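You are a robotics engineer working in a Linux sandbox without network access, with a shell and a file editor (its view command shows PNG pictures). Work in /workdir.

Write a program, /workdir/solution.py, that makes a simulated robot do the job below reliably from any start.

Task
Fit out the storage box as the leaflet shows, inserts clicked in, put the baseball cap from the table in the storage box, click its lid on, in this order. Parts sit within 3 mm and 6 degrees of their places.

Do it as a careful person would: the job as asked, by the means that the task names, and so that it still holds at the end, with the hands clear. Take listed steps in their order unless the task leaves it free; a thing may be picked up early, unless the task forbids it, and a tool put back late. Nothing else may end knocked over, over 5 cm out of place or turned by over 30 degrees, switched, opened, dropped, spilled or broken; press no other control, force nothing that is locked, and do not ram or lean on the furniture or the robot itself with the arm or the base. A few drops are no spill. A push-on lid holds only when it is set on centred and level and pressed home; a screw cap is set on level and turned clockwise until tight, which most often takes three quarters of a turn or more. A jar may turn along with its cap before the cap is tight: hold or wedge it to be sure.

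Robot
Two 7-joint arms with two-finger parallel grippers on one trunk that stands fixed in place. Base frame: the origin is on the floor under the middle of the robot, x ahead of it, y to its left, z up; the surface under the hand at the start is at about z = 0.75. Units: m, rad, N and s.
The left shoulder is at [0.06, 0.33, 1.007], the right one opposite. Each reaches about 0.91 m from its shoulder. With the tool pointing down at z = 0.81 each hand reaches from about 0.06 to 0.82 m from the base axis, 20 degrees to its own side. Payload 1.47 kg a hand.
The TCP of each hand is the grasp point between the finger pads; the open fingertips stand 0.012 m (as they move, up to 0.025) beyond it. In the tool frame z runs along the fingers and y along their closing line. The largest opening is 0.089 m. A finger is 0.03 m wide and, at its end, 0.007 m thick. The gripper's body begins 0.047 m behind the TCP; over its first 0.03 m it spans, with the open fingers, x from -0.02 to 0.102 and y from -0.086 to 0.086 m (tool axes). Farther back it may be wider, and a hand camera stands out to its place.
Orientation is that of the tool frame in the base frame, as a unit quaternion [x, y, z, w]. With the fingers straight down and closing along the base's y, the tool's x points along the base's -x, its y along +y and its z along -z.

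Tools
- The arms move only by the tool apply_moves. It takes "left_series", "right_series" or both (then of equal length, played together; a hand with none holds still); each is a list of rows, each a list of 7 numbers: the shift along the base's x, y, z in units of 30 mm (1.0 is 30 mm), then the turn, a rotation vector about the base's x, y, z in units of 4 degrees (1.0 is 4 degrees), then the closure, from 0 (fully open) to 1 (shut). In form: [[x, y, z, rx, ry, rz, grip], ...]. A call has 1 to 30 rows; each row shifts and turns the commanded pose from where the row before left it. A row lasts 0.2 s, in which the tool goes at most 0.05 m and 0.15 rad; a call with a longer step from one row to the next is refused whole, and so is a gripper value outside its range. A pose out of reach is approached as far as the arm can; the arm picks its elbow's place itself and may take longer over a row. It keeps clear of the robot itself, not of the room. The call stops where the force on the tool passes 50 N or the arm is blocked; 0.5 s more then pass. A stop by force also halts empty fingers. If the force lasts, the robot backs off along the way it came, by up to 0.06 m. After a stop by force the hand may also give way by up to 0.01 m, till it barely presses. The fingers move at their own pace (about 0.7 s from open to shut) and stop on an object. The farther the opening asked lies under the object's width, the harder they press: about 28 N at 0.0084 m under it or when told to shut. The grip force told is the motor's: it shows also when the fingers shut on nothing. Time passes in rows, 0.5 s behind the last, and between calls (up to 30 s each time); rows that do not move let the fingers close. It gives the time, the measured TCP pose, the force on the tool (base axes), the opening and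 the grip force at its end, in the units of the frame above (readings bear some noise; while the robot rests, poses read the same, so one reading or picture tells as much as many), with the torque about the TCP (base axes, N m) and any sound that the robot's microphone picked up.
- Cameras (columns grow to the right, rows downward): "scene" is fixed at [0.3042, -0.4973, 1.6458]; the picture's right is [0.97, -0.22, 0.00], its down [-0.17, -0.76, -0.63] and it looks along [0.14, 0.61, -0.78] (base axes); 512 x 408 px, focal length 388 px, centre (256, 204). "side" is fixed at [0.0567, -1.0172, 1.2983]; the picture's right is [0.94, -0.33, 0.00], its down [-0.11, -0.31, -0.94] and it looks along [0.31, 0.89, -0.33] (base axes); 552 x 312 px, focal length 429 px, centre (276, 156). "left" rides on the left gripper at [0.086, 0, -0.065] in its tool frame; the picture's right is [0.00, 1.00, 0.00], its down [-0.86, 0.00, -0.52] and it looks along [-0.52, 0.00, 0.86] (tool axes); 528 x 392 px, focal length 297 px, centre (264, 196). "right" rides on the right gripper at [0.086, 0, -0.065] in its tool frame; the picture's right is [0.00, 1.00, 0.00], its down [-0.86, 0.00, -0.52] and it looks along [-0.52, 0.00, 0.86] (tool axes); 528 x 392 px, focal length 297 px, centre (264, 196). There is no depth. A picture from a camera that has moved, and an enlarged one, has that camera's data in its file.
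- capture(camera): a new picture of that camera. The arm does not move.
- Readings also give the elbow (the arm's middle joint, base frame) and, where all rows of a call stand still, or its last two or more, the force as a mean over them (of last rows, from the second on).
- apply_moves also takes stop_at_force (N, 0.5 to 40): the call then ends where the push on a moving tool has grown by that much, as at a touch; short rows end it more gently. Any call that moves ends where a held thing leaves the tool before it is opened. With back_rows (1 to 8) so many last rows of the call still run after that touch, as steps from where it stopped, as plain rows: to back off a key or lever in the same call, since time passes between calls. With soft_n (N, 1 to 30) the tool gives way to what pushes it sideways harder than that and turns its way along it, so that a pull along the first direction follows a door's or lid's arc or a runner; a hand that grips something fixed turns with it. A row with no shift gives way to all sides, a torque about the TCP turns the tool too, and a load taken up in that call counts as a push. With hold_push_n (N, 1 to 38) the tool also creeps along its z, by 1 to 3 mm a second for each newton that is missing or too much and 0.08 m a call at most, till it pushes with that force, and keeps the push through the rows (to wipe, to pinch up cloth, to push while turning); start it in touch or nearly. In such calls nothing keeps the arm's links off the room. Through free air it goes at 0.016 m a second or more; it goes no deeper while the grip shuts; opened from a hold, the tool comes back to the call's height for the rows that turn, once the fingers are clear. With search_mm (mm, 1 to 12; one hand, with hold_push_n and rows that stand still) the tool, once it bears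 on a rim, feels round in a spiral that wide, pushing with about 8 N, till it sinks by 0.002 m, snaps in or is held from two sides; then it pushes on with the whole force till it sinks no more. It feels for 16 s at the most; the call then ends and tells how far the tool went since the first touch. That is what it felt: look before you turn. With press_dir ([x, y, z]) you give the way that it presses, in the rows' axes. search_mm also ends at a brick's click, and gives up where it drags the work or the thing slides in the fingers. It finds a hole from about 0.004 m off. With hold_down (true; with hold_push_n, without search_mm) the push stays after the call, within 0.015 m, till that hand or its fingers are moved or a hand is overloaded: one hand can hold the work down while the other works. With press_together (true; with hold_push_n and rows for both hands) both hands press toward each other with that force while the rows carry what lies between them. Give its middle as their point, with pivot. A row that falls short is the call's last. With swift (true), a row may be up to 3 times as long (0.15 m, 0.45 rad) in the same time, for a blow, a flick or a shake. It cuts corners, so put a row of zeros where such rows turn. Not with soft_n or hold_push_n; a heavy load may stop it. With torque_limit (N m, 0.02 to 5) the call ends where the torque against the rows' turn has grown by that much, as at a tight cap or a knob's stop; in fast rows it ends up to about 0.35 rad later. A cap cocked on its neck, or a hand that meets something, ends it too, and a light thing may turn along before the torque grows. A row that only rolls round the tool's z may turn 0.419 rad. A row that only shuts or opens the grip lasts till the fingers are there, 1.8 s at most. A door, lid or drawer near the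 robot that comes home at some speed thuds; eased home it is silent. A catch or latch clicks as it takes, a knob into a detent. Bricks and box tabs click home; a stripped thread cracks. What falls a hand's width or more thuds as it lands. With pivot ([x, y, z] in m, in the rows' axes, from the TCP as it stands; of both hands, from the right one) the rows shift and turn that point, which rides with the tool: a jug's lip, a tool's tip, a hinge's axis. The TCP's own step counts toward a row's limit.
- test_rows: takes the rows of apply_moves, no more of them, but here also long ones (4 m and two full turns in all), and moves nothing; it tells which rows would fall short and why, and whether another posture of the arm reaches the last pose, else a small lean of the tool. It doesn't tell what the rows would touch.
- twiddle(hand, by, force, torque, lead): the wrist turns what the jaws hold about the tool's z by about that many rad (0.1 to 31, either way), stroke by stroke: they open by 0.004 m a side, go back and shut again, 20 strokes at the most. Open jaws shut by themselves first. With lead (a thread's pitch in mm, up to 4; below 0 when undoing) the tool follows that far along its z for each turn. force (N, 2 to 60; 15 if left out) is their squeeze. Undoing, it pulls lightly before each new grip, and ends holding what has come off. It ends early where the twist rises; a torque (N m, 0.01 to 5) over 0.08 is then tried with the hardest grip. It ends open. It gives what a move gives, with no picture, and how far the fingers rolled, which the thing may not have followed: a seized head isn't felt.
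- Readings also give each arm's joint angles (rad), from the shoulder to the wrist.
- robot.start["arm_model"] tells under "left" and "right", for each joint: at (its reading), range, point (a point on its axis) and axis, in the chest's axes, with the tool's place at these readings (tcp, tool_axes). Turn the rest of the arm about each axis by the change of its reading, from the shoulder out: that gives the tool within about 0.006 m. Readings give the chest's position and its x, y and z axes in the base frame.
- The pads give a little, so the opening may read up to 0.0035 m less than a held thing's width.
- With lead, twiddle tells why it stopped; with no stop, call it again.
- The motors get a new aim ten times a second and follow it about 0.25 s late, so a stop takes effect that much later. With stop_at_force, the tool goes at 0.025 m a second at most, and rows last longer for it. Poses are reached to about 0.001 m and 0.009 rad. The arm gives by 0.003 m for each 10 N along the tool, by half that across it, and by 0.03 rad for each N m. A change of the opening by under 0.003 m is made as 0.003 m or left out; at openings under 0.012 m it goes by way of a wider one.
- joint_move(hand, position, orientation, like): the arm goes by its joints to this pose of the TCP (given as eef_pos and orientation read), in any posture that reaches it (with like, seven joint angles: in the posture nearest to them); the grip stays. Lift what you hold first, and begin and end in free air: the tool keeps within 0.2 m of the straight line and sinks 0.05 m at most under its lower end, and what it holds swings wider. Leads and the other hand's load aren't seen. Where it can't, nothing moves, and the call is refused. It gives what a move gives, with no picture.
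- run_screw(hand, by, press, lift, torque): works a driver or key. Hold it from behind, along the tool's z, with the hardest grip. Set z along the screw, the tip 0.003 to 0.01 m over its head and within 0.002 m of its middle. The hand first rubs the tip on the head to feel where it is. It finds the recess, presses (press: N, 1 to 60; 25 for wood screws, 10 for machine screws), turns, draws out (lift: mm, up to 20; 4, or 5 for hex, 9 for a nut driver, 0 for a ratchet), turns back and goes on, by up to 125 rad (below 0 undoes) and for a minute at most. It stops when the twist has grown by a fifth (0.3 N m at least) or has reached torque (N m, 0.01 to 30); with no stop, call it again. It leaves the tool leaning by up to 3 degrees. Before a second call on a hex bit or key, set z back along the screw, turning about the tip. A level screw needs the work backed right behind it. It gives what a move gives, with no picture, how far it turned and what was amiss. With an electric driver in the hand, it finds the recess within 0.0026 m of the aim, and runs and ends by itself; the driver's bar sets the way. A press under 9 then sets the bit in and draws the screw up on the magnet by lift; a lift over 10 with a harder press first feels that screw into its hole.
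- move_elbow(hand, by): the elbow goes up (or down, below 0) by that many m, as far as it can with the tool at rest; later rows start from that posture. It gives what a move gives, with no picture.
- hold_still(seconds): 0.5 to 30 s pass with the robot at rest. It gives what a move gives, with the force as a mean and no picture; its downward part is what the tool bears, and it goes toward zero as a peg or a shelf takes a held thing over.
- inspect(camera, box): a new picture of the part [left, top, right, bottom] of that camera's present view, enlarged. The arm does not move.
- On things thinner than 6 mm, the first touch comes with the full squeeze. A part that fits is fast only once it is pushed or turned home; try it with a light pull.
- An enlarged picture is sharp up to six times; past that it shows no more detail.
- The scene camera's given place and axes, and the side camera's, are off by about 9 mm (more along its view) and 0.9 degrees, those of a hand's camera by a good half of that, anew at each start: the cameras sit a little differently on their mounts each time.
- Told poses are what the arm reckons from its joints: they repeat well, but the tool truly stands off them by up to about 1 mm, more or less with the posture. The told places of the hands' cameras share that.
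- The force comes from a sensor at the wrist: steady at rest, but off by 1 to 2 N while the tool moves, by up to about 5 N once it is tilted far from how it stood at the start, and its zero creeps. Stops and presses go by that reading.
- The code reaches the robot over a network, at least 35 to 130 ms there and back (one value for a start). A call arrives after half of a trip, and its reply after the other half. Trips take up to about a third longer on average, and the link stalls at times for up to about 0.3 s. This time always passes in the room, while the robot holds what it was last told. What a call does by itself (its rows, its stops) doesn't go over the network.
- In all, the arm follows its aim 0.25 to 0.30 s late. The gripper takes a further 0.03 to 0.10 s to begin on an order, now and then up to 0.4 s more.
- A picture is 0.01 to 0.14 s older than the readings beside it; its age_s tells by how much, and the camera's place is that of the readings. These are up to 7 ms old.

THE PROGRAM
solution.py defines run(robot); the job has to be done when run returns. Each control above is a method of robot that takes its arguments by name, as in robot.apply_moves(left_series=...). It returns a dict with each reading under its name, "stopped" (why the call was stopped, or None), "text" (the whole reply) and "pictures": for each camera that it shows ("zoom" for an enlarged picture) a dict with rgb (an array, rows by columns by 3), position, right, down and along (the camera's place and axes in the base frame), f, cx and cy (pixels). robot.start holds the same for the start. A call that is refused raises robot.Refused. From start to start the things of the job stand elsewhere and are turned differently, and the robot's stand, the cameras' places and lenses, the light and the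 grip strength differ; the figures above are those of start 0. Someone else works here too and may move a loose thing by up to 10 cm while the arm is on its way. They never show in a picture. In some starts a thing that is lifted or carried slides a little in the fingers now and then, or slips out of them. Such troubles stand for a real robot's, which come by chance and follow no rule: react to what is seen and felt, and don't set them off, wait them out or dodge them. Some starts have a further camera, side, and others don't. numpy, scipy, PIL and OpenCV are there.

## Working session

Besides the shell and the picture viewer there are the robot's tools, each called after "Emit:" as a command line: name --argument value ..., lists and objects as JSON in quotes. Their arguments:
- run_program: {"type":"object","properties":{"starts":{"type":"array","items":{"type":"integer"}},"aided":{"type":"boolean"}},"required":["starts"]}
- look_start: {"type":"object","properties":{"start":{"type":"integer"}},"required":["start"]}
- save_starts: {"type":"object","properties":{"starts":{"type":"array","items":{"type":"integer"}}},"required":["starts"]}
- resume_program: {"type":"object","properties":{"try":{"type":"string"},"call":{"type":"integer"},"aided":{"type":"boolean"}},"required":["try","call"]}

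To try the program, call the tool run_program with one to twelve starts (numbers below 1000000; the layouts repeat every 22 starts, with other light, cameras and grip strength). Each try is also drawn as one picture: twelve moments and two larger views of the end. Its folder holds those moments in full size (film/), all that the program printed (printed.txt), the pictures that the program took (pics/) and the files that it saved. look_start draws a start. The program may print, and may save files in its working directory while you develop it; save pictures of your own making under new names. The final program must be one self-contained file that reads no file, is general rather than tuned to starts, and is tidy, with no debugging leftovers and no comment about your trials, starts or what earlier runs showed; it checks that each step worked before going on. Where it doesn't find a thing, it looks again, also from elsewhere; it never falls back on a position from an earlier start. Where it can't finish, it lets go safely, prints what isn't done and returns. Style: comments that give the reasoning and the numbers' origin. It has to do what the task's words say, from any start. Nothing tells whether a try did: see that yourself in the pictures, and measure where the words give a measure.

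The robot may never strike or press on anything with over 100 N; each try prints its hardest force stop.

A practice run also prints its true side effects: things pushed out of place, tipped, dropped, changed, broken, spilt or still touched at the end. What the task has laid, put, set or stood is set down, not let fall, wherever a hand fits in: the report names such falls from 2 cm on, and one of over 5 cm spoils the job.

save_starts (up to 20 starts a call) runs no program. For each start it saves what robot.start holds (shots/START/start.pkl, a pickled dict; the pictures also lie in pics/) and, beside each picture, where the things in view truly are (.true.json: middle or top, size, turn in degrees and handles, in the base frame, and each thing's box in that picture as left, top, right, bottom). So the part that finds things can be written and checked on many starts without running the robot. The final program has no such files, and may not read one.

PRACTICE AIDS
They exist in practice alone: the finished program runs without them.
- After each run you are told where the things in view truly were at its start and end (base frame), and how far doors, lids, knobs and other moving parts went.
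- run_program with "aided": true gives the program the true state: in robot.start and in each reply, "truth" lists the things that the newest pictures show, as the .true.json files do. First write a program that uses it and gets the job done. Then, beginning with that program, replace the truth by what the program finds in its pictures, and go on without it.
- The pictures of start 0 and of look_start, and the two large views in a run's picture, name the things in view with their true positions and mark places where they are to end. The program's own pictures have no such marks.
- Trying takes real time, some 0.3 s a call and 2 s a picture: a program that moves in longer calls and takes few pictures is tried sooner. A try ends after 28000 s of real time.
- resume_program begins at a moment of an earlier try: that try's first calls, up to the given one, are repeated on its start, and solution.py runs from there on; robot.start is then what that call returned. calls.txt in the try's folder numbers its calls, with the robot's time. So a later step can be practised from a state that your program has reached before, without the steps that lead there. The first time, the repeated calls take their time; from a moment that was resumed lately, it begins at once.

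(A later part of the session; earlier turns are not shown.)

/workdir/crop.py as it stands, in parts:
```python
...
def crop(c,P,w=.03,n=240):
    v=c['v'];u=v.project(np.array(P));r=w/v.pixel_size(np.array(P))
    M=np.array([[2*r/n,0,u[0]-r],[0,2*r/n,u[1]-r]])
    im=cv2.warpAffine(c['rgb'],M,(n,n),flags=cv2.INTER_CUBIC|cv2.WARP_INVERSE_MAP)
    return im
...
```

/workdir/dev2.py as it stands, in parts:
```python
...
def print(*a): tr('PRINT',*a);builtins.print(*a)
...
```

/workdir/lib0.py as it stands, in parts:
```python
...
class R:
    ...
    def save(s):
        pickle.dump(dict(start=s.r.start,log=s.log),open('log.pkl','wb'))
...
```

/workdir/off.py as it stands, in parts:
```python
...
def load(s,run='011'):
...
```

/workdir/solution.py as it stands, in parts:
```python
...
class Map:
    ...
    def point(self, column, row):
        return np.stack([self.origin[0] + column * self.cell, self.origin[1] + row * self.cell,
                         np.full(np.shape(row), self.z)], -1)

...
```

Emit:
run_program --starts '[137,144,146,147,148,149,151,152,153,154,155,156]'

```text
start 137: the program ran to its end; ended at 1069 s after 705 calls; force stops 0; side effects: none; picture: runs/052_start137/film.png
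truly, at the start (base frame, m): storage box middle [0.62, 0.198, 0.8], turned -91.0 degrees; crown support middle [0.512, -0.113, 0.779], turned -127.0 degrees; brim rest middle [0.402, -0.42, 0.768], turned -59.0 degrees; cedar ring middle [0.359, -0.323, 0.766], turned -91.0 degrees; drying capsule middle [0.486, -0.359, 0.768], turned 168.0 degrees; cedar ring middle [0.429, -0.325, 0.766], turned -91.0 degrees; drying capsule middle [0.516, -0.404, 0.768], turned 160.0 degrees; baseball cap middle [0.712, -0.056, 0.775], its own corners [[0.571, 0.016, 0.76], [0.578, -0.124, 0.803], [0.79, -0.13, 0.76], [0.784, -0.001, 0.752]], 71% lying open; storage box top [0.62, 0.198, 0.753], turned -91.0 degrees; box lid middle [0.573, 0.513, 0.758], turned -93.0 degrees; cap storage board middle [0.431, -0.2, 0.754], turned -91.0 degrees
truly, at the end (base frame, m): storage box middle [0.634, 0.189, 0.8], turned -91.0 degrees; crown support middle [0.635, 0.19, 0.774], turned -91.0 degrees; brim rest middle [0.537, 0.193, 0.765], turned -91.0 degrees; cedar ring middle [0.643, 0.19, 0.763], turned -72.0 degrees; cedar ring middle [0.727, 0.188, 0.763], turned -36.0 degrees; baseball cap middle [0.648, 0.199, 0.789], its own corners [[0.5, 0.234, 0.77], [0.55, 0.1, 0.755], [0.752, 0.157, 0.786], [0.692, 0.223, 0.756]], 60% lying open; storage box top [0.634, 0.189, 0.753], turned -91.0 degrees; box lid middle [0.634, 0.189, 0.85], turned -92.0 degrees; cap brush middle [0.559, -0.728, 0.766], turned -62.0 degrees; cap storage leaflet middle [0.934, 0.228, 0.883], turned -91.0 degrees
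fitting a drying capsule: the drying capsule doesn't click in this way up
fitting a drying capsule: what the left hand held has slipped out
fitting a drying capsule: what the left hand held has slipped out
The box is fitted out, the cap is in it and the lid is clicked on.

start 144: the program ran to its end; ended at 1098 s after 750 calls; force stops 0; side effects: none; picture: runs/052_start144/film.png
truly, at the start (base frame, m): storage box middle [0.563, 0.208, 0.8], turned -88.0 degrees; crown support middle [0.349, -0.089, 0.779], turned 3.0 degrees; brim rest middle [0.329, -0.372, 0.768], turned 3.0 degrees; cedar ring middle [0.266, -0.303, 0.766], turned -66.0 degrees; drying capsule middle [0.409, -0.406, 0.768], turned 170.0 degrees; cedar ring middle [0.36, -0.296, 0.766], turned -87.0 degrees; drying capsule middle [0.433, -0.33, 0.768], turned 160.0 degrees; baseball cap middle [0.659, -0.054, 0.764], its own corners [[0.522, 0.027, 0.753], [0.524, -0.12, 0.752], [0.738, -0.13, 0.77], [0.734, 0.001, 0.755]], 73% lying open; storage box top [0.563, 0.208, 0.753], turned -88.0 degrees; box lid middle [0.5, 0.52, 0.758], turned -90.0 degrees; cap storage board middle [0.354, -0.171, 0.754], turned -87.0 degrees
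truly, at the end (base frame, m): storage box middle [0.58, 0.202, 0.8], turned -87.0 degrees; crown support middle [0.579, 0.203, 0.774], turned -86.0 degrees; brim rest middle [0.481, 0.196, 0.765], turned -86.0 degrees; cedar ring middle [0.671, 0.209, 0.763], turned 11.0 degrees; cedar ring middle [0.587, 0.203, 0.763], turned -36.0 degrees; drying capsule middle [0.543, 0.2, 0.77], turned 160.0 degrees; baseball cap middle [0.591, 0.212, 0.788], its own corners [[0.44, 0.236, 0.77], [0.5, 0.106, 0.755], [0.698, 0.182, 0.795], [0.633, 0.239, 0.756]], 60% lying open; storage box top [0.58, 0.202, 0.753], turned -87.0 degrees; box lid middle [0.58, 0.202, 0.85], turned -86.0 degrees; cap brush middle [0.509, -0.728, 0.766], turned -62.0 degrees; cap storage leaflet middle [0.881, 0.226, 0.883], turned -89.0 degrees; lint roller roll middle [0.522, -0.907, 0.776], turned to 0.0 degrees (shut 0.0, open 360.0)
truly, parts that move: lint roller roll turns from 0 (shut) to 360 (open) degrees: 0 at the start, 0 to 0 on the way, 0 at the end
fitting a drying capsule: the drying capsule is no longer where it was
fitting a drying capsule: the drying capsule doesn't click in this way up
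fitting a drying capsule: the drying capsule doesn't click in this way up
The box is fitted out, the cap is in it and the lid is clicked on.

start 146: the program ran to its end; ended at 931 s after 591 calls; force stops 0; side effects: none; picture: runs/052_start146/film.png
truly, at the start (base frame, m): storage box middle [0.593, 0.257, 0.8], turned -88.0 degrees; crown support middle [0.444, -0.026, 0.779], turned -92.0 degrees; brim rest middle [0.32, -0.249, 0.768], turned -119.0 degrees; cedar ring middle [0.405, -0.262, 0.766], turned 84.0 degrees; drying capsule middle [0.495, -0.241, 0.773], turned -89.0 degrees; cedar ring middle [0.48, -0.166, 0.766], turned -65.0 degrees; drying capsule middle [0.29, -0.404, 0.76], turned 38.0 degrees; baseball cap middle [0.716, -0.001, 0.768], its own corners [[0.577, 0.077, 0.76], [0.582, -0.069, 0.765], [0.795, -0.079, 0.767], [0.789, 0.053, 0.754]], 73% lying open; storage box top [0.593, 0.257, 0.753], turned -88.0 degrees; box lid middle [0.532, 0.569, 0.758], turned -90.0 degrees; cap storage board middle [0.42, -0.118, 0.754], turned -89.0 degrees
truly, at the end (base frame, m): storage box middle [0.61, 0.253, 0.8], turned -88.0 degrees; crown support middle [0.61, 0.253, 0.774], turned -88.0 degrees; brim rest middle [0.512, 0.25, 0.765], turned -88.0 degrees; cedar ring middle [0.702, 0.256, 0.763], turned 130.0 degrees; drying capsule middle [0.574, 0.252, 0.77], turned -27.0 degrees; cedar ring middle [0.618, 0.253, 0.763], turned 0.0 degrees; drying capsule middle [0.66, 0.255, 0.77], turned -140.0 degrees; baseball cap middle [0.623, 0.259, 0.788], its own corners [[0.473, 0.293, 0.77], [0.525, 0.159, 0.756], [0.728, 0.219, 0.796], [0.665, 0.296, 0.776]], 60% lying open; storage box top [0.61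, 0.253, 0.753], turned -88.0 degrees; box lid middle [0.61, 0.253, 0.85], turned -88.0 degrees; cap brush middle [0.559, -0.678, 0.766], turned -62.0 degrees; cap storage leaflet middle [0.913, 0.308, 0.883], turned -90.0 degrees; lint roller roll middle [0.572, -0.857, 0.776], turned to 0.0 degrees (shut 0.0, open 360.0)
truly, parts that move: lint roller roll turns from 0 (shut) to 360 (open) degrees: 0 at the start, 0 to 0 on the way, 0 at the end
fitting a brim rest: the brim rest is no longer where it was
fitting a drying capsule: the drying capsule doesn't click in this way up
The box is fitted out, the cap is in it and the lid is clicked on.

start 147: the program ran to its end; ended at 1300 s after 831 calls; force stops 0; side effects: none; picture: runs/052_start147/film.png
truly, at the start (base frame, m): storage box middle [0.613, 0.308, 0.8], turned -88.0 degrees; crown support middle [0.366, 0.017, 0.779], turned 1.0 degrees; brim rest middle [0.346, -0.323, 0.768], turned 145.0 degrees; cedar ring middle [0.472, -0.308, 0.766], turned -108.0 degrees; drying capsule middle [0.384, -0.219, 0.768], turned -176.0 degrees; cedar ring middle [0.323, -0.183, 0.766], turned 173.0 degrees; drying capsule middle [0.537, -0.171, 0.76], turned -18.0 degrees; baseball cap middle [0.709, 0.046, 0.764], its own corners [[0.572, 0.127, 0.753], [0.574, -0.02, 0.752], [0.788, -0.03, 0.77], [0.784, 0.101, 0.755]], 73% lying open; storage box top [0.613, 0.308, 0.753], turned -88.0 degrees; box lid middle [0.55, 0.62, 0.758], turned -90.0 degrees; cap storage board middle [0.415, -0.085, 0.754], turned -90.0 degrees
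truly, at the end (base frame, m): storage box middle [0.629, 0.303, 0.8], turned -88.0 degrees; crown support middle [0.628, 0.303, 0.774], turned -88.0 degrees; brim rest middle [0.53, 0.299, 0.765], turned 92.0 degrees; cedar ring middle [0.72, 0.307, 0.763], turned -45.0 degrees; drying capsule middle [0.678, 0.305, 0.77], turned -98.0 degrees; cedar ring middle [0.636, 0.304, 0.763], turned -124.0 degrees; drying capsule middle [0.592, 0.302, 0.77], turned -10.0 degrees; baseball cap middle [0.639, 0.312, 0.789], its own corners [[0.489, 0.339, 0.77], [0.546, 0.208, 0.755], [0.745, 0.279, 0.797], [0.682, 0.338, 0.756]], 60% lying open; storage box top [0.629, 0.303, 0.753], turned -88.0 degrees; box lid middle [0.629, 0.303, 0.85], turned -89.0 degrees; cap brush middle [0.559, -0.628, 0.766], turned -62.0 degrees; cap storage leaflet middle [0.919, 0.325, 0.883], turned -92.0 degrees
laying in the crown support: what the left hand held has slipped out
fitting a drying capsule: the drying capsule doesn't click in this way up
fitting a drying capsule: what the right hand held has slipped out
fitting a drying capsule: what the left hand held has slipped out
fitting a drying capsule: the drying capsule doesn't click in this way up
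The box is fitted out, the cap is in it and the lid is clicked on.

start 148: the program ran to its end; ended at 1357 s after 868 calls; force stops 0; side effects: none; picture: runs/052_start148/film.png
truly, at the start (base frame, m): storage box middle [0.619, 0.403, 0.8], turned -85.0 degrees; crown support middle [0.547, 0.079, 0.78], turned -97.0 degrees; brim rest middle [0.432, -0.236, 0.766], turned -32.0 degrees; cedar ring middle [0.371, -0.118, 0.766], turned 53.0 degrees; drying capsule middle [0.421, -0.16, 0.768], turned 89.0 degrees; cedar ring middle [0.462, -0.11, 0.766], turned -90.0 degrees; drying capsule middle [0.548, -0.105, 0.768], turned 78.0 degrees; baseball cap middle [0.766, 0.146, 0.774], its own corners [[0.627, 0.222, 0.769], [0.632, 0.078, 0.788], [0.842, 0.07, 0.756], [0.839, 0.2, 0.752]], 71% lying open; storage box top [0.619, 0.403, 0.753], turned -85.0 degrees; box lid middle [0.538, 0.71, 0.758], turned -87.0 degrees; cap storage board middle [0.461, 0.015, 0.754], turned -90.0 degrees
truly, at the end (base frame, m): storage box middle [0.637, 0.404, 0.8], turned -85.0 degrees; crown support middle [0.638, 0.404, 0.774], turned -85.0 degrees; brim rest middle [0.54, 0.396, 0.765], turned -85.0 degrees; cedar ring middle [0.729, 0.412, 0.763], turned 115.0 degrees; drying capsule middle [0.602, 0.401, 0.77], turned -144.0 degrees; cedar ring middle [0.646, 0.405, 0.763], turned 5.0 degrees; drying capsule middle [0.687, 0.408, 0.77], turned -24.0 degrees; baseball cap middle [0.65, 0.411, 0.789], its own corners [[0.5, 0.431, 0.77], [0.569, 0.307, 0.756], [0.737, 0.374, 0.763], [0.691, 0.448, 0.756]], 56% lying open; storage box top [0.637, 0.404, 0.753], turned -85.0 degrees; box lid middle [0.637, 0.404, 0.85], turned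 -85.0 degrees; cap brush middle [0.609, -0.528, 0.766], turned -62.0 degrees; lint roller roll middle [0.622, -0.707, 0.776], turned to 0.0 degrees (shut 0.0, open 360.0); lint roller middle [0.615, -0.758, 0.776], turned 82.0 degrees; cap storage leaflet middle [0.952, 0.54, 0.883], turned -89.0 degrees
truly, parts that move: lint roller roll turns from 0 (shut) to 360 (open) degrees: 0 at the start, 0 to 0 on the way, 0 at the end
fitting a brim rest: the brim rest is no longer where it was
fitting a drying capsule: the drying capsule doesn't click in this way up
fitting a drying capsule: what the left hand held has slipped out
fitting a drying capsule: the drying capsule is no longer where it was
fitting a drying capsule: the drying capsule doesn't click in this way up
The box is fitted out, the cap is in it and the lid is clicked on.

start 149: the program ran to its end; ended at 1060 s after 707 calls; force stops 0; side effects: none; picture: runs/052_start149/film.png
truly, at the start (base frame, m): storage box middle [0.604, 0.359, 0.8], turned -88.0 degrees; crown support middle [0.457, 0.112, 0.779], turned 88.0 degrees; brim rest middle [0.322, -0.21, 0.768], turned -45.0 degrees; cedar ring middle [0.469, -0.139, 0.766], turned 180.0 degrees; drying capsule middle [0.541, -0.116, 0.76], turned 22.0 degrees; cedar ring middle [0.41, -0.146, 0.766], turned -157.0 degrees; drying capsule middle [0.505, -0.238, 0.768], turned -139.0 degrees; baseball cap middle [0.711, 0.096, 0.768], its own corners [[0.573, 0.176, 0.767], [0.576, 0.029, 0.765], [0.79, 0.02, 0.764], [0.785, 0.151, 0.754]], 72% lying open; storage box top [0.604, 0.359, 0.753], turned -88.0 degrees; box lid middle [0.541, 0.671, 0.758], turned -90.0 degrees; cap storage board middle [0.419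, -0.021, 0.754], turned -90.0 degrees; cap storage leaflet middle [0.917, 0.444, 0.883], turned -89.0 degrees
truly, at the end (base frame, m): storage box middle [0.62, 0.354, 0.8], turned -88.0 degrees; crown support middle [0.62, 0.354, 0.774], turned -88.0 degrees; brim rest middle [0.523, 0.351, 0.765], turned -88.0 degrees; cedar ring middle [0.628, 0.355, 0.763], turned -163.0 degrees; cedar ring middle [0.712, 0.357, 0.763], turned -94.0 degrees; baseball cap middle [0.633, 0.362, 0.791], its own corners [[0.483, 0.391, 0.769], [0.541, 0.26, 0.755], [0.741, 0.337, 0.79], [0.679, 0.387, 0.756]], 59% lying open; storage box top [0.62, 0.354, 0.753], turned -88.0 degrees; box lid middle [0.62, 0.354, 0.85], turned -88.0 degrees; cap brush middle [0.559, -0.578, 0.766], turned -62.0 degrees; lint roller roll middle [0.572, -0.757, 0.776], turned to 0.0 degrees (shut 0.0, open 360.0); cap storage leaflet middle [0.917, 0.444, 0.883], turned -89.0 degrees; lint roller middle [0.565, -0.808, 0.776], turned 82.0 degrees
truly, parts that move: lint roller roll turns from 0 (shut) to 360 (open) degrees: 0 at the start, 0 to 0 on the way, 0 at the end
fitting a drying capsule: the drying capsule doesn't click in this way up
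fitting a drying capsule: the drying capsule doesn't click in this way up
fitting a drying capsule: what the right hand held has slipped out
The box is fitted out, the cap is in it and the lid is clicked on.

start 151: the program ran to its end; ended at 1049 s after 659 calls; force stops 0; side effects: none; picture: runs/052_start151/film.png
truly, at the start (base frame, m): storage box middle [0.663, 0.258, 0.8], turned -88.0 degrees; crown support middle [0.497, -0.036, 0.779], turned -2.0 degrees; brim rest middle [0.389, -0.367, 0.768], turned 24.0 degrees; cedar ring middle [0.395, -0.26, 0.766], turned -90.0 degrees; drying capsule middle [0.344, -0.151, 0.76], turned 163.0 degrees; cedar ring middle [0.448, -0.261, 0.766], turned -3.0 degrees; drying capsule middle [0.65, -0.351, 0.76], turned -25.0 degrees; baseball cap middle [0.759, -0.004, 0.764], its own corners [[0.622, 0.077, 0.753], [0.624, -0.07, 0.752], [0.838, -0.08, 0.77], [0.834, 0.051, 0.755]], 73% lying open; storage box top [0.663, 0.258, 0.753], turned -88.0 degrees; box lid middle [0.6, 0.57, 0.758], turned -90.0 degrees; cap storage board middle [0.465, -0.135, 0.754], turned -90.0 degrees
truly, at the end (base frame, m): storage box middle [0.678, 0.254, 0.8], turned -88.0 degrees; crown support middle [0.678, 0.254, 0.774], turned -88.0 degrees; brim rest middle [0.58, 0.25, 0.765], turned -88.0 degrees; cedar ring middle [0.686, 0.254, 0.763], turned -71.0 degrees; drying capsule middle [0.642, 0.253, 0.77], turned -19.0 degrees; cedar ring middle [0.77, 0.258, 0.763], turned 59.0 degrees; drying capsule middle [0.728, 0.256, 0.77], turned 44.0 degrees; baseball cap middle [0.689, 0.263, 0.789], its own corners [[0.539, 0.289, 0.769], [0.598, 0.159, 0.756], [0.794, 0.229, 0.794],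 [0.732, 0.288, 0.756]], 60% lying open; storage box top [0.678, 0.254, 0.753], turned -88.0 degrees; box lid middle [0.678, 0.254, 0.85], turned -88.0 degrees; cap brush middle [0.609, -0.678, 0.766], turned -62.0 degrees; cap storage leaflet middle [0.983, 0.416, 0.883], turned -89.0 degrees
fitting a drying capsule: the drying capsule doesn't click in this way up
The box is fitted out, the cap is in it and the lid is clicked on.

start 152: the program ran to its end; ended at 1004 s after 646 calls; force stops 0; side effects: none; picture: runs/052_start152/film.png
truly, at the start (base frame, m): storage box middle [0.549, 0.397, 0.8], turned -89.0 degrees; crown support middle [0.44, 0.047, 0.779], turned 92.0 degrees; brim rest middle [0.352, -0.221, 0.768], turned -22.0 degrees; cedar ring middle [0.424, 0.212, 0.766], turned 89.0 degrees; drying capsule middle [0.448, -0.104, 0.773], turned -84.0 degrees; cedar ring middle [0.38, -0.126, 0.766], turned 58.0 degrees; drying capsule middle [0.203, -0.095, 0.76], turned -180.0 degrees; baseball cap middle [0.661, 0.148, 0.767], its own corners [[0.526, 0.231, 0.753], [0.524, 0.084, 0.762], [0.739, 0.071, 0.766], [0.737, 0.201, 0.753]], 72% lying open; storage box top [0.549, 0.397, 0.753], turned -89.0 degrees; box lid middle [0.491, 0.71, 0.758], turned -91.0 degrees; cap storage board middle [0.364, 0.013, 0.754], turned -84.0 degrees
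truly, at the end (base frame, m): storage box middle [0.564, 0.393, 0.8], turned -90.0 degrees; crown support middle [0.565, 0.393, 0.774], turned -90.0 degrees; brim rest middle [0.467, 0.393, 0.765], turned -90.0 degrees; cedar ring middle [0.573, 0.393, 0.763], turned 72.0 degrees; drying capsule middle [0.615, 0.392, 0.77], turned 12.0 degrees; cedar ring middle [0.657, 0.392, 0.763], turned 117.0 degrees; drying capsule middle [0.529, 0.393, 0.77], turned -151.0 degrees; baseball cap middle [0.58, 0.399, 0.79], its own corners [[0.431, 0.434, 0.77], [0.482, 0.301, 0.755], [0.687, 0.365, 0.793], [0.626, 0.423, 0.756]], 59% lying open; storage box top [0.564, 0.393, 0.753], turned -90.0 degrees; box lid middle [0.564, 0.393, 0.85], turned -89.0 degrees; cap brush middle [0.509, -0.528, 0.766], turned -62.0 degrees; lint roller roll middle [0.522, -0.707, 0.776], turned to 0.0 degrees (shut 0.0, open 360.0); lint roller middle [0.515, -0.758, 0.776], turned 82.0 degrees; cap storage leaflet middle [0.856, 0.436, 0.883], turned -93.0 degrees; sponge middle [0.69, -0.585, 0.766]
truly, parts that move: lint roller roll turns from 0 (shut) to 360 (open) degrees: 0 at the start, 0 to 0 on the way, 0 at the end
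laying in the crown support: what the left hand held has slipped out
fitting a cedar ring: the fingers missed the cedar ring
fitting a drying capsule: what the left hand held has slipped out
fitting a drying capsule: the drying capsule doesn't click in this way up
The box is fitted out, the cap is in it and the lid is clicked on.

start 153: the program ran to its end; ended at 778 s after 498 calls; force stops 0; side effects: none; picture: runs/052_start153/film.png
truly, at the start (base frame, m): storage box middle [0.663, 0.408, 0.8], turned -88.0 degrees; crown support middle [0.557, 0.102, 0.779], turned 45.0 degrees; brim rest middle [0.359, -0.224, 0.765], turned -86.0 degrees; cedar ring middle [0.365, -0.122, 0.764], turned 54.0 degrees; drying capsule middle [0.544, -0.115, 0.773], turned -92.0 degrees; cedar ring middle [0.492, -0.134, 0.766], turned -140.0 degrees; drying capsule middle [0.552, -0.182, 0.768], turned 169.0 degrees; baseball cap middle [0.761, 0.147, 0.767], its own corners [[0.624, 0.227, 0.753], [0.625, 0.08, 0.762], [0.839, 0.072, 0.769], [0.836, 0.202, 0.754]], 73% lying open; storage box top [0.663, 0.408, 0.753], turned -88.0 degrees; box lid middle [0.6, 0.72, 0.758], turned -90.0 degrees; cap storage board middle [0.476, 0.013, 0.754], turned -92.0 degrees
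truly, at the end (base frame, m): storage box middle [0.677, 0.404, 0.8], turned -88.0 degrees; crown support middle [0.677, 0.403, 0.774], turned -88.0 degrees; brim rest middle [0.58, 0.4, 0.765], turned -88.0 degrees; cedar ring middle [0.685, 0.404, 0.763], turned 64.0 degrees; drying capsule middle [0.641, 0.402, 0.77], turned -30.0 degrees; cedar ring middle [0.769, 0.406, 0.763], turned -140.0 degrees; drying capsule middle [0.727, 0.405, 0.77], turned 165.0 degrees; baseball cap middle [0.69, 0.412, 0.791], its own corners [[0.541, 0.441, 0.769], [0.597, 0.31, 0.755], [0.797, 0.384, 0.794], [0.736, 0.435, 0.756]], 58% lying open; storage box top [0.677, 0.404, 0.753], turned -88.0 degrees; box lid middle [0.677, 0.404, 0.85], turned -88.0 degrees; cap brush middle [0.609, -0.528, 0.766], turned -62.0 degrees; cap storage leaflet middle [0.97, 0.403, 0.883], turned -90.0 degrees; lint roller roll middle [0.622, -0.707, 0.776], turned to 0.0 degrees (shut 0.0, open 360.0); lint roller middle [0.615, -0.758, 0.776], turned 82.0 degrees
truly, parts that move: lint roller roll turns from 0 (shut) to 360 (open) degrees: 0 at the start, 0 to 0 on the way, 0 at the end
The box is fitted out, the cap is in it and the lid is clicked on.

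start 154: the program ran to its end; ended at 1170 s after 772 calls; force stops 0; side effects: none; picture: runs/052_start154/film.png
truly, at the start (base frame, m): storage box middle [0.652, 0.4, 0.8], turned -90.0 degrees; crown support middle [0.503, 0.097, 0.779], turned -41.0 degrees; brim rest middle [0.39, -0.218, 0.768], turned 0.0 degrees; cedar ring middle [0.387, -0.114, 0.766], turned -89.0 degrees; drying capsule middle [0.552, -0.114, 0.768], turned 98.0 degrees; cedar ring middle [0.467, -0.126, 0.766], turned -17.0 degrees; drying capsule middle [0.509, -0.277, 0.76], turned 45.0 degrees; baseball cap middle [0.766, 0.153, 0.766], its own corners [[0.63, 0.236, 0.754], [0.63, 0.09, 0.758], [0.843, 0.073, 0.77], [0.841, 0.204, 0.754]], 72% lying open; storage box top [0.652, 0.4, 0.753], turned -90.0 degrees; box lid middle [0.597, 0.713, 0.758], turned -91.0 degrees; cap storage board middle [0.455, 0.012, 0.754], turned -89.0 degrees
truly, at the end (base frame, m): storage box middle [0.667, 0.397, 0.8], turned -90.0 degrees; crown support middle [0.667, 0.397, 0.774], turned -90.0 degrees; brim rest middle [0.569, 0.397, 0.765], turned -90.0 degrees; cedar ring middle [0.675, 0.397, 0.763], turned 106.0 degrees; drying capsule middle [0.631, 0.397, 0.77], turned 175.0 degrees; cedar ring middle [0.759, 0.397, 0.763], turned 28.0 degrees; drying capsule middle [0.717, 0.397, 0.77], turned -106.0 degrees; baseball cap middle [0.679, 0.405, 0.789], its own corners [[0.53, 0.439, 0.77], [0.582, 0.305, 0.756], [0.785, 0.366, 0.795], [0.723, 0.43, 0.756]], 60% lying open; storage box top [0.667, 0.397, 0.753], turned -90.0 degrees; box lid middle [0.667, 0.397, 0.85], turned -90.0 degrees; cap brush middle [0.609, -0.528, 0.766], turned -62.0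 degrees; cap storage leaflet middle [0.968, 0.47, 0.883], turned -88.0 degrees
truly, parts that move: lint roller roll turns from 0 (shut) to 360 (open) degrees: 0 at the start, 0 to 0 on the way, 0 at the end
fitting a cedar ring: what the left hand held has slipped out
fitting a cedar ring: what the left hand held has slipped out
fitting a cedar ring: the cedar ring doesn't click in this way up
fitting a cedar ring: what the left hand held has slipped out
fitting a cedar ring: what the left hand held has slipped out
fitting a cedar ring: the cedar ring doesn't click in this way up
fitting a cedar ring: the fingers missed the cedar ring
fitting a drying capsule: what the left hand held has slipped out
The box is fitted out, the cap is in it and the lid is clicked on.

start 155: the program ran to its end; ended at 1066 s after 676 calls; force stops 0; side effects: none; picture: runs/052_start155/film.png
truly, at the start (base frame, m): storage box middle [0.663, 0.208, 0.8], turned -88.0 degrees; crown support middle [0.536, -0.069, 0.779], turned 111.0 degrees; brim rest middle [0.441, -0.383, 0.768], turned -176.0 degrees; cedar ring middle [0.405, -0.318, 0.766], turned -72.0 degrees; drying capsule middle [0.543, -0.332, 0.768], turned 6.0 degrees; cedar ring middle [0.461, -0.297, 0.766], turned -91.0 degrees; drying capsule middle [0.579, -0.361, 0.76], turned 8.0 degrees; baseball cap middle [0.761, -0.054, 0.771], its own corners [[0.623, 0.027, 0.768], [0.624, -0.12, 0.764], [0.839, -0.131, 0.764], [0.835, 0.0, 0.753]], 72% lying open; storage box top [0.663, 0.208, 0.753], turned -88.0 degrees; box lid middle [0.6, 0.52, 0.758], turned -90.0 degrees; cap storage board middle [0.464, -0.172, 0.754], turned -91.0 degrees
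truly, at the end (base frame, m): storage box middle [0.683, 0.205, 0.8], turned -88.0 degrees; crown support middle [0.683, 0.205, 0.774], turned -88.0 degrees; brim rest middle [0.585, 0.201, 0.765], turned 92.0 degrees; cedar ring middle [0.691, 0.205, 0.763], turned -9.0 degrees; drying capsule middle [0.647, 0.203, 0.77], turned -173.0 degrees; cedar ring middle [0.775, 0.208, 0.763], turned -32.0 degrees; drying capsule middle [0.733, 0.207, 0.77], turned -170.0 degrees; baseball cap middle [0.696, 0.214, 0.79], its own corners [[0.546, 0.242, 0.769], [0.602, 0.111, 0.756], [0.802, 0.185, 0.797], [0.741, 0.236, 0.756]], 60% lying open; storage box top [0.683, 0.205, 0.753], turned -88.0 degrees; box lid middle [0.683, 0.205, 0.85], turned -88.0 degrees; cap storage leaflet middle [0.98, 0.278, 0.883], turned -92.0 degrees; cap brush middle [0.609, -0.728, 0.766], turned -62.0 degrees
fitting a cedar ring: the fingers missed the cedar ring
fitting a drying capsule: the drying capsule doesn't click in this way up
The box is fitted out, the cap is in it and the lid is clicked on.

start 156: the program ran to its end; ended at 891 s after 591 calls; force stops 0; side effects: none; picture: runs/052_start156/film.png
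truly, at the start (base frame, m): storage box middle [0.609, 0.341, 0.8], turned -92.0 degrees; crown support middle [0.412, 0.105, 0.779], turned 85.0 degrees; brim rest middle [0.334, -0.244, 0.768], turned -165.0 degrees; cedar ring middle [0.508, -0.238, 0.766], turned -157.0 degrees; drying capsule middle [0.536, -0.087, 0.76], turned 22.0 degrees; cedar ring middle [0.462, -0.092, 0.766], turned 160.0 degrees; drying capsule middle [0.445, -0.176, 0.768], turned -174.0 degrees; baseball cap middle [0.711, 0.098, 0.766], its own corners [[0.572, 0.177, 0.758], [0.576, 0.031, 0.756], [0.789, 0.021, 0.77], [0.785, 0.153, 0.756]], 73% lying open; storage box top [0.609, 0.341, 0.753], turned -92.0 degrees; box lid middle [0.565, 0.657, 0.758], turned -94.0 degrees; cap storage board middle [0.415, -0.035, 0.754], turned -90.0 degrees
truly, at the end (base frame, m): storage box middle [0.623, 0.336, 0.8], turned -93.0 degrees; crown support middle [0.623, 0.336, 0.774], turned -93.0 degrees; brim rest middle [0.525, 0.341, 0.765], turned 87.0 degrees; cedar ring middle [0.715, 0.332, 0.763], turned -112.0 degrees; drying capsule middle [0.587, 0.338, 0.77], turned -37.0 degrees; cedar ring middle [0.631, 0.336, 0.763], turned -157.0 degrees; drying capsule middle [0.673, 0.334, 0.77], turned 165.0 degrees; baseball cap middle [0.636, 0.344, 0.789], its own corners [[0.489, 0.384, 0.77], [0.535, 0.248, 0.755], [0.739, 0.3, 0.791], [0.681, 0.364, 0.756]], 61% lying open; storage box top [0.623, 0.336, 0.753], turned -93.0 degrees; box lid middle [0.623, 0.336, 0.85], turned -92.0 degrees; cap brush middle [0.559, -0.578, 0.766], turned -62.0 degrees; lint roller roll middle [0.572, -0.757, 0.776], turned to 0.0 degrees (shut 0.0, open 360.0); cap storage leaflet middle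 [0.925, 0.477, 0.883], turned -88.0 degrees; lint roller middle [0.565, -0.808, 0.776], turned 82.0 degrees
truly, parts that move: lint roller roll turns from 0 (shut) to 360 (open) degrees: 0 at the start, 0 to 0 on the way, 0 at the end
fitting a drying capsule: the drying capsule doesn't click in this way up
The box is fitted out, the cap is in it and the lid is clicked on.
```

```bash
cd /workdir; cmp solution.py runs/052_start156/solution.py && echo "solution.py = the version run"; grep -n "open(\|pickle\|truth\|TRACE" solution.py; ls -d runs/05*; python3 - <<'E'
import glob,json
from PIL import Image,ImageDraw
ims=[]
for s in (137,144,149):
    J=sorted(((int(f.split('/')[-1][:-10]),json.load(open(f))) for f in glob.glob(f'runs/052_start{s}/pics/*_left.json')),key=lambda x:x[0])
    k=[n for n,j in J if n and abs(j['position'][2]-1.18)<.008];print(s,k)
    for n in k[-2:]:
        im=Image.open(f'runs/052_start{s}/pics/{n:03d}_left.png').convert('RGB').crop((160,50,370,350)).resize((315,450),Image.LANCZOS).point(lambda v:min(255,v*1.4))
        ImageDraw.Draw(im).text((3,3),f'{s} {n}',fill=(255,255,0));ims.append(im)
m=Image.new('RGB',(315*6,450));[m.paste(i,(315*k,0)) for k,i in enumerate(ims)];m.save('/tmp/b.png')
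E
```

```text
solution.py = the version run
runs/050_start128
runs/050_start136
runs/050_start137
runs/050_start138
runs/050_start139
runs/050_start140
runs/050_start141
runs/050_start142
runs/050_start143
runs/050_start144
runs/050_start145
runs/050_start150
runs/052_start137
runs/052_start144
runs/052_start146
runs/052_start147
runs/052_start148
runs/052_start149
runs/052_start151
runs/052_start152
runs/052_start153
runs/052_start154
runs/052_start155
runs/052_start156
137 [655, 680]
144 [700, 725]
149 [661, 686]
```

View /tmp/b.png

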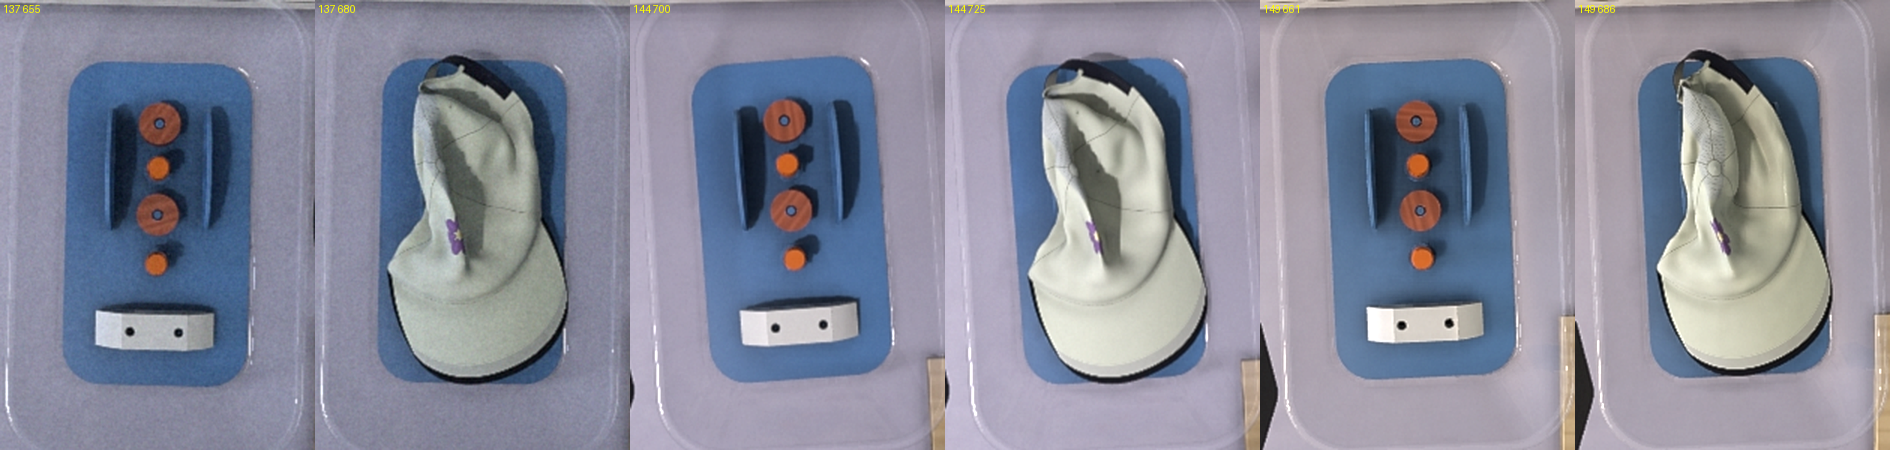

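View /workdir/runs/052_start149/film.png

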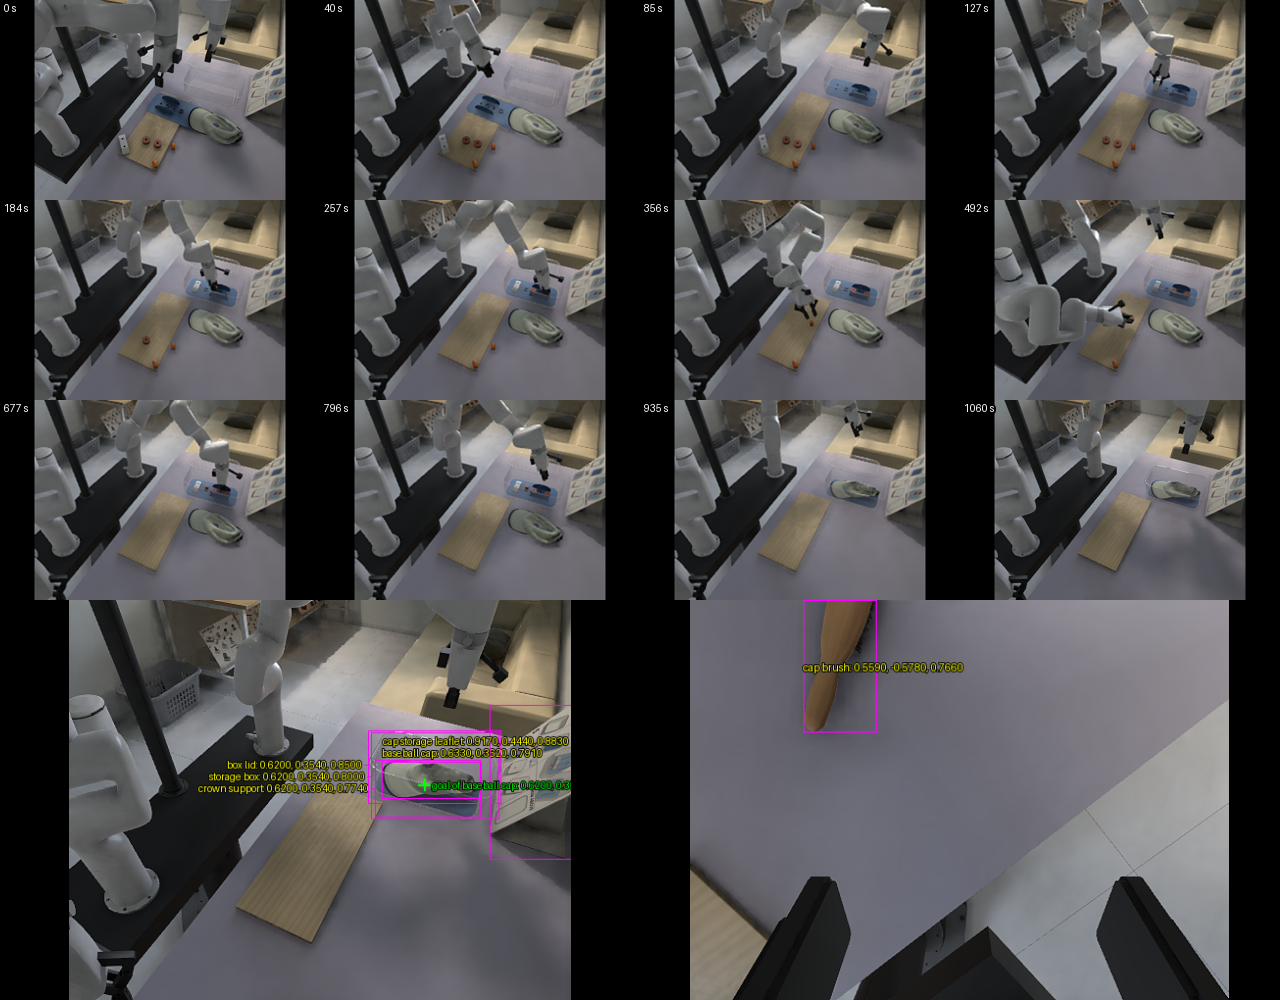

